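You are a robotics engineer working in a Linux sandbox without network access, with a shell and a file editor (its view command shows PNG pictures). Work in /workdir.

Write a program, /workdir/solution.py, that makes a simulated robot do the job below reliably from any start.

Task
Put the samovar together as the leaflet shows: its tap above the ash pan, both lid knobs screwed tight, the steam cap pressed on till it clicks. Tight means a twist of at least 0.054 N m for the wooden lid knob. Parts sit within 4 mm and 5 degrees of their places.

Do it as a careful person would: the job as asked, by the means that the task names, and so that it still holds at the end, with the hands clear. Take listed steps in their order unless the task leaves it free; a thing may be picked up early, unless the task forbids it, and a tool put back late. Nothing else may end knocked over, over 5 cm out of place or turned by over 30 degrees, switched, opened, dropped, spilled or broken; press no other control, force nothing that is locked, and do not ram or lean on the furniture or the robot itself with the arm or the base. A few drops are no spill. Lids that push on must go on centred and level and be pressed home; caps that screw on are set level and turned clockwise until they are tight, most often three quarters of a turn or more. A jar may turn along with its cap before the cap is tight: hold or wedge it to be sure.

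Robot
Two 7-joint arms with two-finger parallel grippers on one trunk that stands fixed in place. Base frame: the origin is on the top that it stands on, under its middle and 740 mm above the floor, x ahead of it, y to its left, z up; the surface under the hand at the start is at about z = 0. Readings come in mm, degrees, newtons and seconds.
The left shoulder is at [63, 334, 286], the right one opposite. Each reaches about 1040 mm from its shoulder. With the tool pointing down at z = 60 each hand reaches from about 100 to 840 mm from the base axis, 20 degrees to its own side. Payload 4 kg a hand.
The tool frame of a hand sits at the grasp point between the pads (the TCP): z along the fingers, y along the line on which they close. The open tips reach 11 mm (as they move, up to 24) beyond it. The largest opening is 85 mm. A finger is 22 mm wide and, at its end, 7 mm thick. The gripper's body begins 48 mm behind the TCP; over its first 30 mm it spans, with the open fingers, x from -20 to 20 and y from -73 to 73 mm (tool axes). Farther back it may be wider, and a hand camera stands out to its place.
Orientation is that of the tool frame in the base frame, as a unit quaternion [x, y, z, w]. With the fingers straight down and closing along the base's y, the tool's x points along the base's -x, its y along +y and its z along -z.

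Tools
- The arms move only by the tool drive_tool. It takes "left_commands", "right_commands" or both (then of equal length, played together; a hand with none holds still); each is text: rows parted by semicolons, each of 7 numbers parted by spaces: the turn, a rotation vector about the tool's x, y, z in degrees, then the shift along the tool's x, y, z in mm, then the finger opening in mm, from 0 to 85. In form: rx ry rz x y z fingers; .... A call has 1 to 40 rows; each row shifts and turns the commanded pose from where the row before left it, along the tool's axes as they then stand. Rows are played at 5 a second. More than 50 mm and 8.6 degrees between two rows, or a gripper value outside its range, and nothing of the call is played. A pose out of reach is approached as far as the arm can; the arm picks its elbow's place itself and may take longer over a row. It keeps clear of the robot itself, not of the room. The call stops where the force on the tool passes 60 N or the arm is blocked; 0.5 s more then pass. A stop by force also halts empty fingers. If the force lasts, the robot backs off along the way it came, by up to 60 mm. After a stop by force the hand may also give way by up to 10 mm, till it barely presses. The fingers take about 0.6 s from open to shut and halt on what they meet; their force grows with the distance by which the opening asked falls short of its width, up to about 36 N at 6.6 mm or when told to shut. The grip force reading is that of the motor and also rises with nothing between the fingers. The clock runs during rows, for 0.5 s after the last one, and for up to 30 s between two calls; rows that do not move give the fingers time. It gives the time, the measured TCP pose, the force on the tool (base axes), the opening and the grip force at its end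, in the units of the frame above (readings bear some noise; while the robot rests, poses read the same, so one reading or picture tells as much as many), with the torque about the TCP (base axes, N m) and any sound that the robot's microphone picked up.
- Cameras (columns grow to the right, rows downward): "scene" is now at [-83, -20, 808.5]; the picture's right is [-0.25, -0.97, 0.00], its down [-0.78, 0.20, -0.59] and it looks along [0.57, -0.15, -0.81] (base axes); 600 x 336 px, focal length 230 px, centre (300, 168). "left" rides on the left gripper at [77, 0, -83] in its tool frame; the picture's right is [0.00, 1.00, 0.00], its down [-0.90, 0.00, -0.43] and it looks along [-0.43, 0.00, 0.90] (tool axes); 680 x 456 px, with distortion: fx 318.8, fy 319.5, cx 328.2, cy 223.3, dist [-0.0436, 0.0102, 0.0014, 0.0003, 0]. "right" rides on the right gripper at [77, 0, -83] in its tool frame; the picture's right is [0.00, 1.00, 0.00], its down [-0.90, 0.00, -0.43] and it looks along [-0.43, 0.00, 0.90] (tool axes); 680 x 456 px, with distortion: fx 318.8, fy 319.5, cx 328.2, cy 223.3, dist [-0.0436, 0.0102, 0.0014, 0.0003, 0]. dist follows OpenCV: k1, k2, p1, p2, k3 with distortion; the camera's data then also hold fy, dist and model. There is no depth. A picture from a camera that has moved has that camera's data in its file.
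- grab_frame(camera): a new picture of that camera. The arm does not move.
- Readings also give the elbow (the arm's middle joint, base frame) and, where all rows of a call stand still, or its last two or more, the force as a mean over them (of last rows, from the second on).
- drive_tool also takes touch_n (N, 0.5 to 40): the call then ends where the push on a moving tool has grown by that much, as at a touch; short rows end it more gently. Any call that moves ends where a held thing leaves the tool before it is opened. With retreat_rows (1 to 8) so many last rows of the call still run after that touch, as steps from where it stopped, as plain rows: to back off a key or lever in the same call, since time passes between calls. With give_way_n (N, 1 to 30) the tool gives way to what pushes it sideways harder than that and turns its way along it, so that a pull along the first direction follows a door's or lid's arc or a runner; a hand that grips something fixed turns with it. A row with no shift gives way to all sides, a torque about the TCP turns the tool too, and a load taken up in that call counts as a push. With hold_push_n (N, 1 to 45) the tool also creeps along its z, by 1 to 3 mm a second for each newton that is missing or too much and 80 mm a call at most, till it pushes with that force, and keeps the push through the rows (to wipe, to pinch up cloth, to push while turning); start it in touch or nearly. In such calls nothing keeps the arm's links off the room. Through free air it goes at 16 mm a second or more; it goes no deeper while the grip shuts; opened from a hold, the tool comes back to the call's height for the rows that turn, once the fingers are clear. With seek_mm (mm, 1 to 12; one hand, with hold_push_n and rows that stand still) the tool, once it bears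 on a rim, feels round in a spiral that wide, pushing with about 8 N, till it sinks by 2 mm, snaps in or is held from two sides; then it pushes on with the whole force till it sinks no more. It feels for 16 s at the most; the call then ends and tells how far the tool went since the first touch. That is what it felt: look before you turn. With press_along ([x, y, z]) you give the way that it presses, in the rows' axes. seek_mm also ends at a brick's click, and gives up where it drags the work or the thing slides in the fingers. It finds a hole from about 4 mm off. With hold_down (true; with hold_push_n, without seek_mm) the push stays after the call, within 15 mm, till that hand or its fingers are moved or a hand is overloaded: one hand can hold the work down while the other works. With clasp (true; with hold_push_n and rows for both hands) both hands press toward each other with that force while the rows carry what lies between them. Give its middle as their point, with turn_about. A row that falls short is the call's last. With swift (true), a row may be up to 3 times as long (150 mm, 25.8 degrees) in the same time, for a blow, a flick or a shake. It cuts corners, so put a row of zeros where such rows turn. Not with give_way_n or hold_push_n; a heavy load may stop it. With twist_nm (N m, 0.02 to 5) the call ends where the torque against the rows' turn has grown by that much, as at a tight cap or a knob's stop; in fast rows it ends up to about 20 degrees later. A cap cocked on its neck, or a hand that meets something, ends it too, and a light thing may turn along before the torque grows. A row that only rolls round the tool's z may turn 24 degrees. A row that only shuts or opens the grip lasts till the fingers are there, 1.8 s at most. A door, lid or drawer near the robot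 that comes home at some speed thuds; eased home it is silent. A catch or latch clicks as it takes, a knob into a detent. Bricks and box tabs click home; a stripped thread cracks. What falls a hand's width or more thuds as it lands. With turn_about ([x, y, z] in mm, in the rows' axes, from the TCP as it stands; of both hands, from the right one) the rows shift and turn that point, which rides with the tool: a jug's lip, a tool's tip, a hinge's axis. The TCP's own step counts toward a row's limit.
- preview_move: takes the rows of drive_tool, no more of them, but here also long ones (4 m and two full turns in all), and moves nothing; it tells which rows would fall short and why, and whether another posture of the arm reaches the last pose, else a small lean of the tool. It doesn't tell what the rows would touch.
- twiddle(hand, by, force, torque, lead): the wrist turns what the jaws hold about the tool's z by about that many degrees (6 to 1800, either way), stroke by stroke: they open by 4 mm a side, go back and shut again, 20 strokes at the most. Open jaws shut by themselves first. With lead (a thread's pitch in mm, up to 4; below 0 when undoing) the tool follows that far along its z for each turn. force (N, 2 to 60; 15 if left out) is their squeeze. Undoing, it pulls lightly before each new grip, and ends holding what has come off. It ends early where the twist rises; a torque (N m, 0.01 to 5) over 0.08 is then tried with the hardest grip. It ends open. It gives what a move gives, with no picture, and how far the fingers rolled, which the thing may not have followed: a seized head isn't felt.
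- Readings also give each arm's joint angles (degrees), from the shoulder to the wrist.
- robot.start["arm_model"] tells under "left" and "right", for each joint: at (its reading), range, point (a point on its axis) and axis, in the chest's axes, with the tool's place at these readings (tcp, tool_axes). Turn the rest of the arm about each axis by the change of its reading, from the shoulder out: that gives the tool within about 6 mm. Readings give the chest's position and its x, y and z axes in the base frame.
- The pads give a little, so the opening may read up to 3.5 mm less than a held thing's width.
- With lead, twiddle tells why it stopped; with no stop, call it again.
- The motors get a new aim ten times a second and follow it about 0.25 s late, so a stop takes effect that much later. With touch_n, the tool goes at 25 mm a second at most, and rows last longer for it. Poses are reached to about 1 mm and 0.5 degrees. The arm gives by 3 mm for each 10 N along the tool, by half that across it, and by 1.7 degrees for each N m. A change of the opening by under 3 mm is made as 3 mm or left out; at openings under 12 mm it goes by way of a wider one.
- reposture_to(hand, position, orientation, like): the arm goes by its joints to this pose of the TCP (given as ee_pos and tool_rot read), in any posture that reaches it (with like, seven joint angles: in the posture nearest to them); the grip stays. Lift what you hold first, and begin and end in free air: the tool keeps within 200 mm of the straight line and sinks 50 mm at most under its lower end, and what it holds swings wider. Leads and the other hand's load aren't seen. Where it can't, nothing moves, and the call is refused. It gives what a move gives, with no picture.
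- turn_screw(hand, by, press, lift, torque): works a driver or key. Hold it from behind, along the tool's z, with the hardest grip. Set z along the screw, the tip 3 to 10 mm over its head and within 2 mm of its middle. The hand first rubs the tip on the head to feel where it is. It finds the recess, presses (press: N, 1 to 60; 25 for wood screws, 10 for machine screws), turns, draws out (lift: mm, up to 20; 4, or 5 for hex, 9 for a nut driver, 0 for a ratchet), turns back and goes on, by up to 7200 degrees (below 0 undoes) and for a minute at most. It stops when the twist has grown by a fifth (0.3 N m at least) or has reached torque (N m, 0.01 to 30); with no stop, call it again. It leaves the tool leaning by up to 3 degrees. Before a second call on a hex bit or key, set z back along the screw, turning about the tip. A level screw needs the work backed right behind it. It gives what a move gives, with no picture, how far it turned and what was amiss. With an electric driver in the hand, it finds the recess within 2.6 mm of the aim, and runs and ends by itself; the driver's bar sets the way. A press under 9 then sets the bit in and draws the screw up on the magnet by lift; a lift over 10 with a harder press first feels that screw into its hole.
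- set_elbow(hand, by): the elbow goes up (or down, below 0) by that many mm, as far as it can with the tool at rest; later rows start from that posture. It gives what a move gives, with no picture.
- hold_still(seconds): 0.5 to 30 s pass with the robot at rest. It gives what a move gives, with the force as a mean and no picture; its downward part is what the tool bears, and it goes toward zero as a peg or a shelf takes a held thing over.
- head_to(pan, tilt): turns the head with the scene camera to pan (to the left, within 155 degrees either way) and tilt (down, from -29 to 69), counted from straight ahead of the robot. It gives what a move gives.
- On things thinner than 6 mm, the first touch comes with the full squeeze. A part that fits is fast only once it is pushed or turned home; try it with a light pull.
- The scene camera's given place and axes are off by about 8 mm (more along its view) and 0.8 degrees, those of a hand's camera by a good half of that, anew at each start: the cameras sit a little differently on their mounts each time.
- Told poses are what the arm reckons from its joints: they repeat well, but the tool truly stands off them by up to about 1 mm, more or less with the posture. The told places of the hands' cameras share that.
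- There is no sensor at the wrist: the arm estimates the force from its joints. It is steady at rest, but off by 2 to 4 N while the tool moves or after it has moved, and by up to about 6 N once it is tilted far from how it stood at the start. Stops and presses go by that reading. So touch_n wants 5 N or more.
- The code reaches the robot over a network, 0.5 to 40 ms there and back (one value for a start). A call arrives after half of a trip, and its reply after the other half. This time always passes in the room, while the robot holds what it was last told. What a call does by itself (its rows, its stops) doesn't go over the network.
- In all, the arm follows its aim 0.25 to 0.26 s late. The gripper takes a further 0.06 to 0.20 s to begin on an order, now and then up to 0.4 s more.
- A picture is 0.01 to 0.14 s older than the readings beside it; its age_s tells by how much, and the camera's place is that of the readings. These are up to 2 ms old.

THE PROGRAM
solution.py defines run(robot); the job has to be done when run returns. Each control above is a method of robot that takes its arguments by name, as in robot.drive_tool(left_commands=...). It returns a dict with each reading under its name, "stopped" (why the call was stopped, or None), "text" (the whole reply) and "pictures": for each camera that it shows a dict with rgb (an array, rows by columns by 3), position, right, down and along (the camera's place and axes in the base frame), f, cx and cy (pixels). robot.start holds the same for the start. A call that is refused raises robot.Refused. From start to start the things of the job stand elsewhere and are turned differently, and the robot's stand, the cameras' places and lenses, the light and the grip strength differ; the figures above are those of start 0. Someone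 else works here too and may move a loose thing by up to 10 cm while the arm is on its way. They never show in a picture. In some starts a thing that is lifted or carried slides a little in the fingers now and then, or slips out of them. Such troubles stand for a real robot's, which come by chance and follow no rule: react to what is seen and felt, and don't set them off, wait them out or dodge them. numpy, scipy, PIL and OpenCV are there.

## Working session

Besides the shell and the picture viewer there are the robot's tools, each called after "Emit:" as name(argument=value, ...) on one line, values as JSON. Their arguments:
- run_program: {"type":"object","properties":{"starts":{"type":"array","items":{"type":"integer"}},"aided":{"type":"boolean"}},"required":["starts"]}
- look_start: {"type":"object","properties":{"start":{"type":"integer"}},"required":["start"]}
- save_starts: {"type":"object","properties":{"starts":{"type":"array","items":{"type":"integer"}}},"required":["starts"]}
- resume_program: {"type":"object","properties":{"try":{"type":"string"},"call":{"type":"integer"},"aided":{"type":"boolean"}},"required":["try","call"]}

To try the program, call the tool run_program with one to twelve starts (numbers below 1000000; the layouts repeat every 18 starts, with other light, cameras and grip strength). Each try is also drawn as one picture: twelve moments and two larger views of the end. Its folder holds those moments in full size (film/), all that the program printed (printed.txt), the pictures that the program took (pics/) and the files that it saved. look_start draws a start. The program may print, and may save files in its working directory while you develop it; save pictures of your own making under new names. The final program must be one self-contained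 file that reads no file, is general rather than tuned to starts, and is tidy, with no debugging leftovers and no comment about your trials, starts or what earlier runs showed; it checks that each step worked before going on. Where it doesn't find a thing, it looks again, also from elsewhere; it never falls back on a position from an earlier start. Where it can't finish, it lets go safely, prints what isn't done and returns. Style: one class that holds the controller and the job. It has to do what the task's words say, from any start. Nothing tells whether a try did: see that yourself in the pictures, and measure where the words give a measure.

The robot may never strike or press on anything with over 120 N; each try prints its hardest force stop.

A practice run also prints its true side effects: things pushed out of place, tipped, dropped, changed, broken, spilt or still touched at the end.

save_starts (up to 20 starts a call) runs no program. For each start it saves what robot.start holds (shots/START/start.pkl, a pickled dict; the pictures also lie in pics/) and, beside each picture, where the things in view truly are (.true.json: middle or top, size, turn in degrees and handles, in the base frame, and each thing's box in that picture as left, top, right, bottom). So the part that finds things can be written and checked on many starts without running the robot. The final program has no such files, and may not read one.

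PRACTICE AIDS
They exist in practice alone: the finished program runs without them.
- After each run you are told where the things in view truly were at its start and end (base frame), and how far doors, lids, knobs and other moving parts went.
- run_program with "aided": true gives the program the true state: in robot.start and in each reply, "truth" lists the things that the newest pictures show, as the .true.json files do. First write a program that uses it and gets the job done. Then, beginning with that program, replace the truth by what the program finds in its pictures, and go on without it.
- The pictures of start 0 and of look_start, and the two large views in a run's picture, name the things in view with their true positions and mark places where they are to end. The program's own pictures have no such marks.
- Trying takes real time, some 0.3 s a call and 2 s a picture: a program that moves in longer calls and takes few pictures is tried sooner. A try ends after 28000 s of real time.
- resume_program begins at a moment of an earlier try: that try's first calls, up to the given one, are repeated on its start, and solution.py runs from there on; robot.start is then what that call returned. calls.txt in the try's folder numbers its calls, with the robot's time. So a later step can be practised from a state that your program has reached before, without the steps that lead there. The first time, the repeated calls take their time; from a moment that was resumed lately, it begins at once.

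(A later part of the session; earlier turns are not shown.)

Emit:
run_program(starts=[152,167,153,156,142,139,150,151,158,136,137,141], aided=true)

```text
start 152: the program ran to its end; ended at 562 s after 640 calls; force stops 1, the hardest at 60 N; side effects: hw sam boiler is still touched; picture: runs/025_start152/film.png
truly, at the start (base frame, mm): samovar foot middle [502.0, -192.0, 42.0], turned 99.0 degrees; fire grate middle [618.0, -449.0, 22.0], turned 95.0 degrees; samovar boiler middle [456.0, -438.0, 71.0], turned 95.0 degrees; flue pipe middle [408.0, -579.0, 83.0], turned 95.0 degrees; boiler lid middle [435.0, 15.0, 19.0], turned 90.0 degrees; teapot crown middle [565.0, -10.0, 29.0], turned 90.0 degrees; porcelain teapot middle [510.0, 170.0, 41.0], turned 180.0 degrees; tea strainer middle [635.0, 150.0, 29.0], turned 90.0 degrees; teapot lid middle [389.0, 170.0, 23.0], turned 90.0 degrees; ash pan middle [608.0, -345.0, 21.0], turned 95.0 degrees; tap plug middle [505.0, -574.0, 35.0], turned 95.0 degrees; wooden lid knob middle [640.0, -35.0, 21.0], turned 90.0 degrees; wooden lid knob middle [640.0, 20.0, 21.0], turned 90.0 degrees; steam cap middle [640.0, 75.0, 17.0], turned 90.0 degrees; teapot board middle [515.0, 90.0, 4.0], turned 90.0 degrees; boiler board middle [511.0, -458.0, 11.0], turned 95.0 degrees
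truly, at the end (base frame, mm): samovar foot middle [488.0, -204.0, 42.0], turned 104.0 degrees; fire grate middle [618.0, -449.0, 22.0], turned 95.0 degrees; samovar boiler middle [515.0, -202.0, 135.0], turned 98.0 degrees; boiler lid middle [435.0, 15.0, 19.0], turned 90.0 degrees; teapot crown middle [565.0, -10.0, 29.0], turned 90.0 degrees; porcelain teapot middle [510.0, 170.0, 41.0], turned 180.0 degrees; tea strainer middle [635.0, 150.0, 29.0], turned 90.0 degrees; teapot lid middle [389.0, 170.0, 23.0], turned 90.0 degrees; ash pan middle [608.0, -345.0, 21.0], turned 95.0 degrees; tap plug middle [505.0, -574.0, 35.0], turned 95.0 degrees; wooden lid knob middle [640.0, -35.0, 21.0], turned 90.0 degrees; wooden lid knob middle [640.0, 20.0, 21.0], turned 90.0 degrees; steam cap middle [640.0, 75.0, 17.0], turned 90.0 degrees; teapot board middle [515.0, 90.0, 4.0], turned 90.0 degrees; boiler board middle [511.0, -458.0, 11.0], turned 95.0 degrees; samovar leaflet middle [227.0, 79.0, 133.0], turned 86.0 degrees

start 167: the program ran to its end; ended at 474 s after 392 calls; force stops 2, the hardest at 60 N; side effects: hw sam boiler is still touched; picture: runs/025_start167/film.png
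truly, at the start (base frame, mm): samovar foot middle [378.0, 84.0, 42.0], turned 56.0 degrees; fire grate middle [268.0, -197.0, 22.0], turned 46.0 degrees; samovar boiler middle [171.0, -66.0, 71.0], turned 46.0 degrees; flue pipe middle [33.0, -122.0, 83.0], turned 46.0 degrees; boiler lid middle [469.0, 257.0, 19.0], turned 52.0 degrees; teapot crown middle [556.0, 157.0, 29.0], turned 52.0 degrees; porcelain teapot middle [624.0, 332.0, 41.0], turned 142.0 degrees; tea strainer middle [710.0, 239.0, 29.0], turned 52.0 degrees; teapot lid middle [529.0, 407.0, 23.0], turned 52.0 degrees; ash pan middle [341.0, -121.0, 21.0], turned 46.0 degrees; tap plug middle [100.0, -192.0, 35.0], turned 46.0 degrees; wooden lid knob middle [599.0, 91.0, 21.0], turned 52.0 degrees; wooden lid knob middle [634.0, 134.0, 21.0], turned 52.0 degrees; steam cap middle [668.0, 177.0, 17.0], turned 52.0 degrees; samovar leaflet middle [374.0, 519.0, 133.0], turned 43.0 degrees; teapot board middle [579.0, 267.0, 4.0], turned 52.0 degrees
truly, at the end (base frame, mm): samovar foot middle [430.0, 67.0, 42.0], turned 75.0 degrees; fire grate middle [429.0, 67.0, 76.0], turned 77.0 degrees; samovar boiler middle [496.0, 104.0, 120.0], turned 91.0 degrees; flue pipe middle [33.0, -122.0, 83.0], turned 46.0 degrees; boiler lid middle [469.0, 257.0, 19.0], turned 52.0 degrees; teapot crown middle [556.0, 157.0, 29.0], turned 52.0 degrees; porcelain teapot middle [624.0, 332.0, 41.0], turned 142.0 degrees; tea strainer middle [710.0, 239.0, 29.0], turned 52.0 degrees; teapot lid middle [529.0, 407.0, 23.0], turned 52.0 degrees; ash pan middle [451.0, 61.0, 33.0], turned 75.0 degrees; tap plug middle [100.0, -192.0, 35.0], turned 46.0 degrees; wooden lid knob middle [599.0, 91.0, 21.0],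 turned 52.0 degrees; wooden lid knob middle [634.0, 134.0, 21.0], turned 52.0 degrees; steam cap middle [668.0, 177.0, 17.0], turned 52.0 degrees; teapot board middle [579.0, 267.0, 4.0], turned 52.0 degrees; boiler board middle [191.0, -121.0, 11.0], turned 46.0 degrees

start 153: the program ran to its end; ended at 562 s after 609 calls; force stops 2, the hardest at 60 N; side effects: hw sam boiler is still touched; picture: runs/025_start153/film.png
truly, at the start (base frame, mm): samovar foot middle [464.0, -176.0, 42.0], turned 68.0 degrees; fire grate middle [612.0, -452.0, 22.0], turned 92.0 degrees; samovar boiler middle [451.0, -432.0, 71.0], turned 92.0 degrees; flue pipe middle [396.0, -571.0, 83.0], turned 92.0 degrees; boiler lid middle [440.0, 23.0, 19.0], turned 92.0 degrees; teapot crown middle [571.0, 3.0, 29.0], turned 92.0 degrees; porcelain teapot middle [510.0, 181.0, 41.0], turned -178.0 degrees; tea strainer middle [635.0, 165.0, 29.0], turned 92.0 degrees; teapot lid middle [389.0, 176.0, 23.0], turned 92.0 degrees; ash pan middle [608.0, -347.0, 21.0], turned 92.0 degrees; tap plug middle [493.0, -571.0, 35.0], turned 92.0 degrees; wooden lid knob middle [647.0, -19.0, 21.0], turned 92.0 degrees; wooden lid knob middle [645.0, 35.0, 21.0], turned 92.0 degrees; steam cap middle [643.0, 90.0, 17.0], turned 92.0 degrees; boiler board middle [504.0, -455.0, 11.0], turned 92.0 degrees; samovar leaflet middle [199.0, 64.0, 133.0], turned 93.0 degrees
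truly, at the end (base frame, mm): samovar foot middle [572.0, -154.0, 42.0], turned 24.0 degrees; fire grate middle [612.0, -452.0, 22.0], turned 92.0 degrees; samovar boiler middle [579.0, -179.0, 136.0], turned 17.0 degrees; boiler lid middle [440.0, 23.0, 19.0], turned 92.0 degrees; teapot crown middle [571.0, 3.0, 29.0], turned 92.0 degrees; porcelain teapot middle [510.0, 181.0, 41.0], turned -178.0 degrees; tea strainer middle [635.0, 165.0, 29.0], turned 92.0 degrees; teapot lid middle [389.0, 176.0, 23.0], turned 92.0 degrees; ash pan middle [608.0, -347.0, 21.0], turned 92.0 degrees; tap plug middle [493.0, -571.0, 35.0], turned 92.0 degrees; wooden lid knob middle [647.0, -19.0, 21.0], turned 92.0 degrees; wooden lid knob middle [645.0, 35.0, 21.0], turned 92.0 degrees; steam cap middle [643.0, 90.0, 17.0], turned 92.0 degrees; teapot board middle [517.0, 101.0, 4.0], turned 92.0 degrees; boiler board middle [504.0, -455.0, 11.0], turned 92.0 degrees; samovar leaflet middle [199.0, 64.0, 133.0], turned 93.0 degrees

start 156: the program ran to its end; ended at 576 s after 624 calls; force stops 0; side effects: none; picture: runs/025_start156/film.png
truly, at the start (base frame, mm): samovar foot middle [493.0, -167.0, 42.0], turned 80.0 degrees; fire grate middle [615.0, -440.0, 22.0], turned 93.0 degrees; samovar boiler middle [453.0, -425.0, 71.0], turned 93.0 degrees; flue pipe middle [402.0, -565.0, 83.0], turned 93.0 degrees; boiler lid middle [435.0, 15.0, 19.0], turned 90.0 degrees; teapot crown middle [565.0, -10.0, 29.0], turned 90.0 degrees; porcelain teapot middle [510.0, 170.0, 41.0], turned 180.0 degrees; tea strainer middle [635.0, 150.0, 29.0], turned 90.0 degrees; teapot lid middle [389.0, 170.0, 23.0], turned 90.0 degrees; ash pan middle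 [608.0, -336.0, 21.0], turned 93.0 degrees; tap plug middle [499.0, -562.0, 35.0], turned 93.0 degrees; wooden lid knob middle [640.0, -35.0, 21.0], turned 90.0 degrees; wooden lid knob middle [640.0, 20.0, 21.0], turned 90.0 degrees; steam cap middle [640.0, 75.0, 17.0], turned 90.0 degrees; samovar leaflet middle [219.0, 69.0, 133.0], turned 85.0 degrees; boiler board middle [507.0, -447.0, 11.0], turned 93.0 degrees
truly, at the end (base frame, mm): samovar foot middle [517.0, -213.0, 46.0], turned 117.0 degrees; fire grate middle [517.0, -211.0, 79.0], turned 95.0 degrees; samovar boiler middle [538.0, -191.0, 138.0], turned 128.0 degrees; boiler lid middle [435.0, 15.0, 19.0], turned 90.0 degrees; teapot crown middle [565.0, -10.0, 29.0], turned 90.0 degrees; porcelain teapot middle [510.0, 170.0, 41.0], turned 180.0 degrees; tea strainer middle [635.0, 150.0, 29.0], turned 90.0 degrees; teapot lid middle [389.0, 170.0, 23.0], turned 90.0 degrees; ash pan middle [542.0, -200.0, 36.0], turned 117.0 degrees; tap plug middle [498.0, -564.0, 35.0], turned 94.0 degrees; wooden lid knob middle [640.0, -35.0, 21.0], turned 90.0 degrees; wooden lid knob middle [640.0, 20.0, 21.0], turned 90.0 degrees; steam cap middle [640.0, 75.0, 17.0], turned 90.0 degrees; teapot board middle [515.0, 90.0, 4.0], turned 90.0 degrees; boiler board middle [506.0, -448.0, 11.0], turned 93.0 degrees; samovar leaflet middle [219.0, 69.0, 133.0], turned 85.0 degrees
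Setback with the grate: it stands a little differently than was thought.

start 142: the program ran to its end; ended at 568 s after 661 calls; force stops 3, the hardest at 60 N; side effects: hw sam boiler is still touched; picture: runs/025_start142/film.png
truly, at the start (base frame, mm): samovar foot middle [514.0, -176.0, 42.0], turned 109.0 degrees; fire grate middle [618.0, -460.0, 22.0], turned 92.0 degrees; samovar boiler middle [457.0, -439.0, 71.0], turned 92.0 degrees; flue pipe middle [402.0, -578.0, 83.0], turned 92.0 degrees; boiler lid middle [433.0, 20.0, 19.0], turned 89.0 degrees; teapot crown middle [563.0, -8.0, 29.0], turned 89.0 degrees; porcelain teapot middle [512.0, 173.0, 41.0], turned 179.0 degrees; tea strainer middle [636.0, 150.0, 29.0], turned 89.0 degrees; teapot lid middle [391.0, 176.0, 23.0], turned 89.0 degrees; ash pan middle [614.0, -355.0, 21.0], turned 92.0 degrees; tap plug middle [499.0, -578.0, 35.0], turned 92.0 degrees; wooden lid knob middle [637.0, -35.0, 21.0], turned 89.0 degrees; wooden lid knob middle [638.0, 20.0, 21.0], turned 89.0 degrees; steam cap middle [640.0, 75.0, 17.0], turned 89.0 degrees; boiler board middle [511.0, -463.0, 11.0], turned 92.0 degrees; teapot board middle [515.0, 93.0, 4.0], turned 89.0 degrees
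truly, at the end (base frame, mm): samovar foot middle [552.0, -213.0, 42.0], turned 143.0 degrees; fire grate middle [618.0, -460.0, 22.0], turned 92.0 degrees; samovar boiler middle [565.0, -188.0, 136.0], turned 151.0 degrees; flue pipe middle [402.0, -578.0, 83.0], turned 92.0 degrees; boiler lid middle [433.0, 20.0, 19.0], turned 89.0 degrees; teapot crown middle [563.0, -8.0, 29.0], turned 89.0 degrees; porcelain teapot middle [512.0, 173.0, 41.0], turned 179.0 degrees; tea strainer middle [636.0, 150.0, 29.0], turned 89.0 degrees; teapot lid middle [391.0, 176.0, 23.0], turned 89.0 degrees; ash pan middle [614.0, -355.0, 21.0], turned 92.0 degrees; tap plug middle [499.0, -578.0, 35.0], turned 92.0 degrees; wooden lid knob middle [637.0, -35.0, 21.0], turned 89.0 degrees; wooden lid knob middle [638.0, 20.0, 21.0], turned 89.0 degrees; steam cap middle [640.0, 75.0, 17.0], turned 89.0 degrees; teapot board middle [515.0, 93.0, 4.0], turned 89.0 degrees; boiler board middle [511.0, -463.0, 11.0], turned 92.0 degrees

start 139: the program ran to its end; ended at 630 s after 687 calls; force stops 0; side effects: hw sam boiler is still touched; picture: runs/025_start139/film.png
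truly, at the start (base frame, mm): samovar foot middle [474.0, -192.0, 42.0], turned 101.0 degrees; fire grate middle [628.0, -447.0, 22.0], turned 91.0 degrees; samovar boiler middle [466.0, -425.0, 71.0], turned 91.0 degrees; flue pipe middle [410.0, -564.0, 83.0], turned 91.0 degrees; boiler lid middle [448.0, 21.0, 19.0], turned 93.0 degrees; teapot crown middle [579.0, 2.0, 29.0], turned 93.0 degrees; porcelain teapot middle [517.0, 179.0, 41.0], turned -177.0 degrees; tea strainer middle [642.0, 165.0, 29.0], turned 93.0 degrees; teapot lid middle [396.0, 174.0, 23.0], turned 93.0 degrees; ash pan middle [624.0, -342.0, 21.0], turned 91.0 degrees; tap plug middle [507.0, -565.0, 35.0], turned 91.0 degrees; wooden lid knob middle [655.0, -20.0, 21.0], turned 93.0 degrees; wooden lid knob middle [653.0, 35.0, 21.0], turned 93.0 degrees; steam cap middle [651.0, 90.0, 17.0], turned 93.0 degrees; boiler board middle [520.0, -449.0, 11.0], turned 91.0 degrees; samovar leaflet middle [238.0, 101.0, 133.0], turned 90.0 degrees
truly, at the end (base frame, mm): samovar foot middle [467.0, -209.0, 42.0], turned 96.0 degrees; fire grate middle [467.0, -209.0, 76.0], turned 132.0 degrees; samovar boiler middle [494.0, -202.0, 136.0], turned 104.0 degrees; flue pipe middle [410.0, -564.0, 83.0], turned 91.0 degrees; boiler lid middle [448.0, 21.0, 19.0], turned 93.0 degrees; teapot crown middle [579.0, 2.0, 29.0], turned 93.0 degrees; porcelain teapot middle [517.0, 179.0, 41.0], turned -177.0 degrees; tea strainer middle [642.0, 165.0, 29.0], turned 93.0 degrees; teapot lid middle [396.0, 174.0, 23.0], turned 93.0 degrees; ash pan middle [489.0, -207.0, 33.0], turned 95.0 degrees; tap plug middle [507.0, -565.0, 35.0], turned 91.0 degrees; wooden lid knob middle [655.0,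 -20.0, 21.0], turned 93.0 degrees; wooden lid knob middle [653.0, 35.0, 21.0], turned 93.0 degrees; steam cap middle [651.0, 90.0, 17.0], turned 93.0 degrees; teapot board middle [525.0, 100.0, 4.0], turned 93.0 degrees; boiler board middle [520.0, -450.0, 11.0], turned 91.0 degrees

start 150: the program ran to its end; ended at 653 s after 281 calls; force stops 0; side effects: none; picture: runs/025_start150/film.png
truly, at the start (base frame, mm): samovar foot middle [474.0, -153.0, 42.0], turned 97.0 degrees; fire grate middle [610.0, -449.0, 22.0], turned 91.0 degrees; samovar boiler middle [449.0, -426.0, 71.0], turned 91.0 degrees; flue pipe middle [392.0, -564.0, 83.0], turned 91.0 degrees; boiler lid middle [443.0, 36.0, 19.0], turned 88.0 degrees; teapot crown middle [572.0, 6.0, 29.0], turned 88.0 degrees; porcelain teapot middle [524.0, 188.0, 41.0], turned 178.0 degrees; tea strainer middle [648.0, 163.0, 29.0], turned 88.0 degrees; teapot lid middle [403.0, 193.0, 23.0], turned 88.0 degrees; ash pan middle [608.0, -344.0, 21.0], turned 91.0 degrees; tap plug middle [489.0, -566.0, 35.0], turned 91.0 degrees; wooden lid knob middle [646.0, -22.0, 21.0], turned 88.0 degrees; wooden lid knob middle [648.0, 33.0, 21.0], turned 88.0 degrees; steam cap middle [650.0, 88.0, 17.0], turned 88.0 degrees; teapot board middle [526.0, 108.0, 4.0], turned 88.0 degrees; samovar leaflet middle [237.0, 56.0, 133.0], turned 87.0 degrees
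truly, at the end (base frame, mm): samovar foot middle [474.0, -153.0, 42.0], turned 97.0 degrees; fire grate middle [610.0, -449.0, 22.0], turned 91.0 degrees; samovar boiler middle [500.0, -150.0, 135.0], turned 96.0 degrees; flue pipe middle [473.0, -153.0, 167.0], turned 161.0 degrees; boiler lid middle [473.0, -153.0, 201.0], turned 85.0 degrees; teapot crown middle [572.0, 6.0, 29.0], turned 88.0 degrees; porcelain teapot middle [524.0, 188.0, 41.0], turned 178.0 degrees; tea strainer middle [648.0, 163.0, 29.0], turned 88.0 degrees; teapot lid middle [403.0, 193.0, 23.0], turned 88.0 degrees; ash pan middle [608.0, -344.0, 21.0], turned 91.0 degrees; tap plug middle [489.0, -566.0, 35.0], turned 91.0 degrees; wooden lid knob middle [469.0, -200.0, 216.0], turned 61.0 degrees; wooden lid knob middle [477.0, -107.0, 216.0], turned 114.0 degrees; steam cap middle [650.0, 88.0, 17.0], turned 88.0 degrees; samovar leaflet middle [237.0, 56.0, 133.0], turned 87.0 degrees; teapot board middle [526.0, 108.0, 4.0], turned 88.0 degrees

start 151: the program ran to its end; ended at 785 s after 365 calls; force stops 0; side effects: none; picture: runs/025_start151/film.png
truly, at the start (base frame, mm): samovar foot middle [472.0, -209.0, 42.0], turned 88.0 degrees; fire grate middle [626.0, -457.0, 22.0], turned 88.0 degrees; samovar boiler middle [466.0, -427.0, 71.0], turned 88.0 degrees; flue pipe middle [402.0, -562.0, 83.0], turned 88.0 degrees; boiler lid middle [435.0, 15.0, 19.0], turned 90.0 degrees; teapot crown middle [565.0, -10.0, 29.0], turned 90.0 degrees; porcelain teapot middle [510.0, 170.0, 41.0], turned 180.0 degrees; tea strainer middle [635.0, 150.0, 29.0], turned 90.0 degrees; teapot lid middle [389.0, 170.0, 23.0], turned 90.0 degrees; ash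 pan middle [628.0, -352.0, 21.0], turned 88.0 degrees; tap plug middle [499.0, -568.0, 35.0], turned 88.0 degrees; wooden lid knob middle [640.0, -35.0, 21.0], turned 90.0 degrees; wooden lid knob middle [640.0, 20.0, 21.0], turned 90.0 degrees; steam cap middle [640.0, 75.0, 17.0], turned 90.0 degrees; teapot board middle [515.0, 90.0, 4.0], turned 90.0 degrees; boiler board middle [518.0, -453.0, 11.0], turned 88.0 degrees
truly, at the end (base frame, mm): samovar foot middle [472.0, -209.0, 42.0], turned 88.0 degrees; fire grate middle [626.0, -457.0, 22.0], turned 88.0 degrees; samovar boiler middle [498.0, -211.0, 135.0], turned 87.0 degrees; flue pipe middle [471.0, -209.0, 167.0], turned 144.0 degrees; boiler lid middle [472.0, -209.0, 201.0], turned 85.0 degrees; teapot crown middle [565.0, -10.0, 29.0], turned 90.0 degrees; porcelain teapot middle [510.0, 170.0, 41.0], turned 180.0 degrees; tea strainer middle [635.0, 150.0, 29.0], turned 90.0 degrees; teapot lid middle [389.0, 170.0, 23.0], turned 90.0 degrees; ash pan middle [628.0, -352.0, 21.0], turned 88.0 degrees; tap plug middle [499.0, -568.0, 35.0], turned 88.0 degrees; wooden lid knob middle [468.0, -256.0, 216.0], turned 57.0 degrees; wooden lid knob middle [476.0, -162.0, 216.0], turned 62.0 degrees; steam cap middle [640.0, 75.0, 17.0], turned 90.0 degrees; teapot board middle [515.0, 90.0, 4.0], turned 90.0 degrees; samovar leaflet middle [232.0, 59.0, 133.0], turned 91.0 degrees
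Setback with the right knob: it is not where it was.

start 158: the program ran to its end; ended at 617 s after 341 calls; force stops 0; side effects: none; picture: runs/025_start158/film.png
truly, at the start (base frame, mm): samovar foot middle [496.0, -201.0, 42.0], turned 83.0 degrees; fire grate middle [619.0, -459.0, 22.0], turned 89.0 degrees; samovar boiler middle [459.0, -430.0, 71.0], turned 89.0 degrees; flue pipe middle [397.0, -566.0, 83.0], turned 89.0 degrees; boiler lid middle [435.0, 15.0, 19.0], turned 90.0 degrees; teapot crown middle [565.0, -10.0, 29.0], turned 90.0 degrees; porcelain teapot middle [510.0, 170.0, 41.0], turned 180.0 degrees; tea strainer middle [635.0, 150.0, 29.0], turned 90.0 degrees; teapot lid middle [389.0, 170.0, 23.0], turned 90.0 degrees; ash pan middle [621.0, -354.0, 21.0], turned 89.0 degrees; tap plug middle [494.0, -571.0, 35.0], turned 89.0 degrees; wooden lid knob middle [640.0, -35.0, 21.0], turned 90.0 degrees; wooden lid knob middle [640.0, 20.0, 21.0], turned 90.0 degrees; steam cap middle [640.0, 75.0, 17.0], turned 90.0 degrees; teapot board middle [515.0, 90.0, 4.0], turned 90.0 degrees; boiler board middle [511.0, -457.0, 11.0], turned 89.0 degrees
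truly, at the end (base frame, mm): samovar foot middle [496.0, -201.0, 42.0], turned 83.0 degrees; fire grate middle [619.0, -459.0, 22.0], turned 89.0 degrees; samovar boiler middle [521.0, -206.0, 135.0], turned 78.0 degrees; flue pipe middle [495.0, -200.0, 167.0], turned 134.0 degrees; boiler lid middle [494.0, -201.0, 201.0], turned 75.0 degrees; teapot crown middle [565.0, -10.0, 29.0], turned 90.0 degrees; porcelain teapot middle [510.0, 170.0, 41.0], turned -180.0 degrees; tea strainer middle [635.0, 150.0, 29.0], turned 90.0 degrees; teapot lid middle [389.0, 170.0, 23.0], turned 90.0 degrees; ash pan middle [621.0, -354.0, 21.0], turned 89.0 degrees; tap plug middle [494.0, -571.0, 35.0], turned 89.0 degrees; wooden lid knob middle [482.0, -246.0, 219.0], turned -28.0 degrees; wooden lid knob middle [507.0, -155.0, 216.0], turned 55.0 degrees; steam cap middle [640.0, 75.0, 17.0], turned 90.0 degrees; teapot board middle [515.0, 90.0, 4.0], turned 90.0 degrees; samovar leaflet middle [219.0, 62.0, 133.0], turned 94.0 degrees

start 136: the program ran to its end; ended at 582 s after 311 calls; force stops 0; side effects: none; picture: runs/025_start136/film.png
truly, at the start (base frame, mm): samovar foot middle [484.0, -212.0, 42.0], turned 90.0 degrees; fire grate middle [623.0, -450.0, 22.0], turned 90.0 degrees; samovar boiler middle [462.0, -425.0, 71.0], turned 90.0 degrees; flue pipe middle [403.0, -562.0, 83.0], turned 90.0 degrees; boiler lid middle [435.0, 15.0, 19.0], turned 90.0 degrees; teapot crown middle [565.0, -10.0, 29.0], turned 90.0 degrees; porcelain teapot middle [510.0, 170.0, 41.0], turned 180.0 degrees; tea strainer middle [635.0, 150.0, 29.0], turned 90.0 degrees; teapot lid middle [389.0, 170.0, 23.0], turned 90.0 degrees;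 ash pan middle [622.0, -345.0, 21.0], turned 90.0 degrees; tap plug middle [500.0, -565.0, 35.0], turned 90.0 degrees; wooden lid knob middle [640.0, -35.0, 21.0], turned 90.0 degrees; wooden lid knob middle [640.0, 20.0, 21.0], turned 90.0 degrees; steam cap middle [640.0, 75.0, 17.0], turned 90.0 degrees; teapot board middle [515.0, 90.0, 4.0], turned 90.0 degrees; samovar leaflet middle [201.0, 59.0, 133.0], turned 92.0 degrees
truly, at the end (base frame, mm): samovar foot middle [484.0, -212.0, 42.0], turned 90.0 degrees; fire grate middle [623.0, -450.0, 22.0], turned 90.0 degrees; samovar boiler middle [511.0, -211.0, 135.0], turned 90.0 degrees; flue pipe middle [484.0, -211.0, 167.0], turned 152.0 degrees; boiler lid middle [485.0, -211.0, 201.0], turned 88.0 degrees; teapot crown middle [565.0, -10.0, 29.0], turned 90.0 degrees; porcelain teapot middle [510.0, 170.0, 41.0], turned 180.0 degrees; tea strainer middle [635.0, 150.0, 29.0], turned 90.0 degrees; teapot lid middle [389.0, 170.0, 23.0], turned 90.0 degrees; ash pan middle [622.0, -345.0, 21.0], turned 90.0 degrees; wooden lid knob middle [484.0, -258.0, 219.0], turned -130.0 degrees; wooden lid knob middle [486.0, -164.0, 216.0], turned 38.0 degrees; steam cap middle [640.0, 75.0, 17.0], turned 90.0 degrees; teapot board middle [515.0, 90.0, 4.0], turned 90.0 degrees; boiler board middle [515.0, -450.0, 11.0], turned 90.0 degrees; samovar leaflet middle [201.0, 59.0, 133.0], turned 92.0 degrees

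start 137: the program ran to its end; ended at 696 s after 308 calls; force stops 0; side effects: none; picture: runs/025_start137/film.png
truly, at the start (base frame, mm): samovar foot middle [516.0, -187.0, 42.0], turned 87.0 degrees; fire grate middle [613.0, -456.0, 22.0], turned 89.0 degrees; samovar boiler middle [453.0, -430.0, 71.0], turned 89.0 degrees; flue pipe middle [392.0, -566.0, 83.0], turned 89.0 degrees; boiler lid middle [435.0, 15.0, 19.0], turned 90.0 degrees; teapot crown middle [565.0, -10.0, 29.0], turned 90.0 degrees; porcelain teapot middle [510.0, 170.0, 41.0], turned 180.0 degrees; tea strainer middle [635.0, 150.0, 29.0], turned 90.0 degrees; teapot lid middle [389.0, 170.0, 23.0], turned 90.0 degrees; ash pan middle [613.0, -351.0, 21.0], turned 89.0 degrees; tap plug middle [489.0, -570.0, 35.0], turned 89.0 degrees; wooden lid knob middle [640.0, -35.0, 21.0], turned 90.0 degrees; wooden lid knob middle [640.0, 20.0, 21.0], turned 90.0 degrees; steam cap middle [640.0, 75.0, 17.0], turned 90.0 degrees; teapot board middle [515.0, 90.0, 4.0], turned 90.0 degrees; boiler board middle [505.0, -455.0, 11.0], turned 89.0 degrees
truly, at the end (base frame, mm): samovar foot middle [516.0, -187.0, 42.0], turned 87.0 degrees; fire grate middle [613.0, -456.0, 22.0], turned 89.0 degrees; samovar boiler middle [542.0, -190.0, 135.0], turned 84.0 degrees; flue pipe middle [514.0, -187.0, 167.0], turned 141.0 degrees; boiler lid middle [514.0, -188.0, 201.0], turned 84.0 degrees; teapot crown middle [565.0, -10.0, 29.0], turned 90.0 degrees; porcelain teapot middle [510.0, 170.0, 41.0], turned 180.0 degrees; tea strainer middle [635.0, 150.0, 29.0], turned 90.0 degrees; teapot lid middle [389.0, 170.0, 23.0], turned 90.0 degrees; ash pan middle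 [613.0, -351.0, 21.0], turned 89.0 degrees; tap plug middle [489.0, -570.0, 35.0], turned 89.0 degrees; wooden lid knob middle [509.0, -234.0, 216.0], turned 66.0 degrees; wooden lid knob middle [519.0, -141.0, 216.0], turned 104.0 degrees; steam cap middle [640.0, 75.0, 17.0], turned 90.0 degrees; teapot board middle [515.0, 90.0, 4.0], turned 90.0 degrees; samovar leaflet middle [227.0, 57.0, 133.0], turned 89.0 degrees

start 141: the program ran to its end; ended at 218 s after 119 calls; force stops 0; side effects: none; picture: runs/025_start141/film.png
truly, at the start (base frame, mm): samovar foot middle [505.0, -216.0, 42.0], turned 91.0 degrees; fire grate middle [610.0, -456.0, 22.0], turned 91.0 degrees; samovar boiler middle [449.0, -434.0, 71.0], turned 91.0 degrees; flue pipe middle [392.0, -572.0, 83.0], turned 91.0 degrees; boiler lid middle [448.0, 12.0, 19.0], turned 90.0 degrees; teapot crown middle [578.0, -13.0, 29.0], turned 90.0 degrees; porcelain teapot middle [523.0, 167.0, 41.0], turned -180.0 degrees; tea strainer middle [648.0, 147.0, 29.0], turned 90.0 degrees; teapot lid middle [402.0, 167.0, 23.0], turned 90.0 degrees; ash pan middle [608.0, -351.0, 21.0], turned 91.0 degrees; tap plug middle [489.0, -573.0, 35.0], turned 91.0 degrees; wooden lid knob middle [653.0, -38.0, 21.0], turned 90.0 degrees; wooden lid knob middle [653.0, 17.0, 21.0], turned 90.0 degrees; steam cap middle [653.0, 72.0, 17.0], turned 90.0 degrees; boiler board middle [502.0, -458.0, 11.0], turned 91.0 degrees; samovar leaflet middle [233.0, 144.0, 133.0], turned 87.0 degrees
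truly, at the end (base frame, mm): samovar foot middle [505.0, -216.0, 42.0], turned 91.0 degrees; fire grate middle [610.0, -456.0, 22.0], turned 91.0 degrees; samovar boiler middle [533.0, -216.0, 135.0], turned 91.0 degrees; flue pipe middle [570.0, -296.0, 29.0], turned 104.0 degrees; boiler lid middle [448.0, 12.0, 19.0], turned 90.0 degrees; teapot crown middle [578.0, -13.0, 29.0], turned 90.0 degrees; porcelain teapot middle [523.0, 167.0, 41.0], turned -180.0 degrees; tea strainer middle [648.0, 147.0, 29.0], turned 90.0 degrees; teapot lid middle [402.0, 167.0, 23.0], turned 90.0 degrees; ash pan middle [608.0, -351.0, 21.0], turned 91.0 degrees; tap plug middle [489.0, -573.0, 35.0], turned 91.0 degrees; wooden lid knob middle [653.0, -38.0, 21.0], turned 90.0 degrees; wooden lid knob middle [653.0, 17.0, 21.0], turned 90.0 degrees; steam cap middle [653.0, 72.0, 17.0], turned 90.0 degrees; boiler board middle [502.0, -458.0, 11.0], turned 91.0 degrees; teal t-shirt middle [184.0, -661.0, 31.0], its own corners (two of the hem, then the upper outer ends) [[150.0, -633.0, 2.0], [208.0, -644.0, 1.0], [270.0, -629.0, 1.0], [136.0, -698.0, 1.0]], the middle of its top edge [241.0, -676.0, 22.0], 20% lying open
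Setback with the flue pipe: it slipped out of the fingers.
Traceback (most recent call last):
  File "solution.py", line 1975, in run
  File "solution.py", line 2058, in experiment
  File "solution.py", line 2055, in knob_trials
  File "solution.py", line 1941, in persist
  File "solution.py", line 1823, in persist
  File "solution.py", line 1937, in logged
  File "solution.py", line 1752, in put_on
  File "solution.py", line 1713, in stand_up
<run_path>.DeadEnd: the flue pipe has fallen where no hand can take it
```

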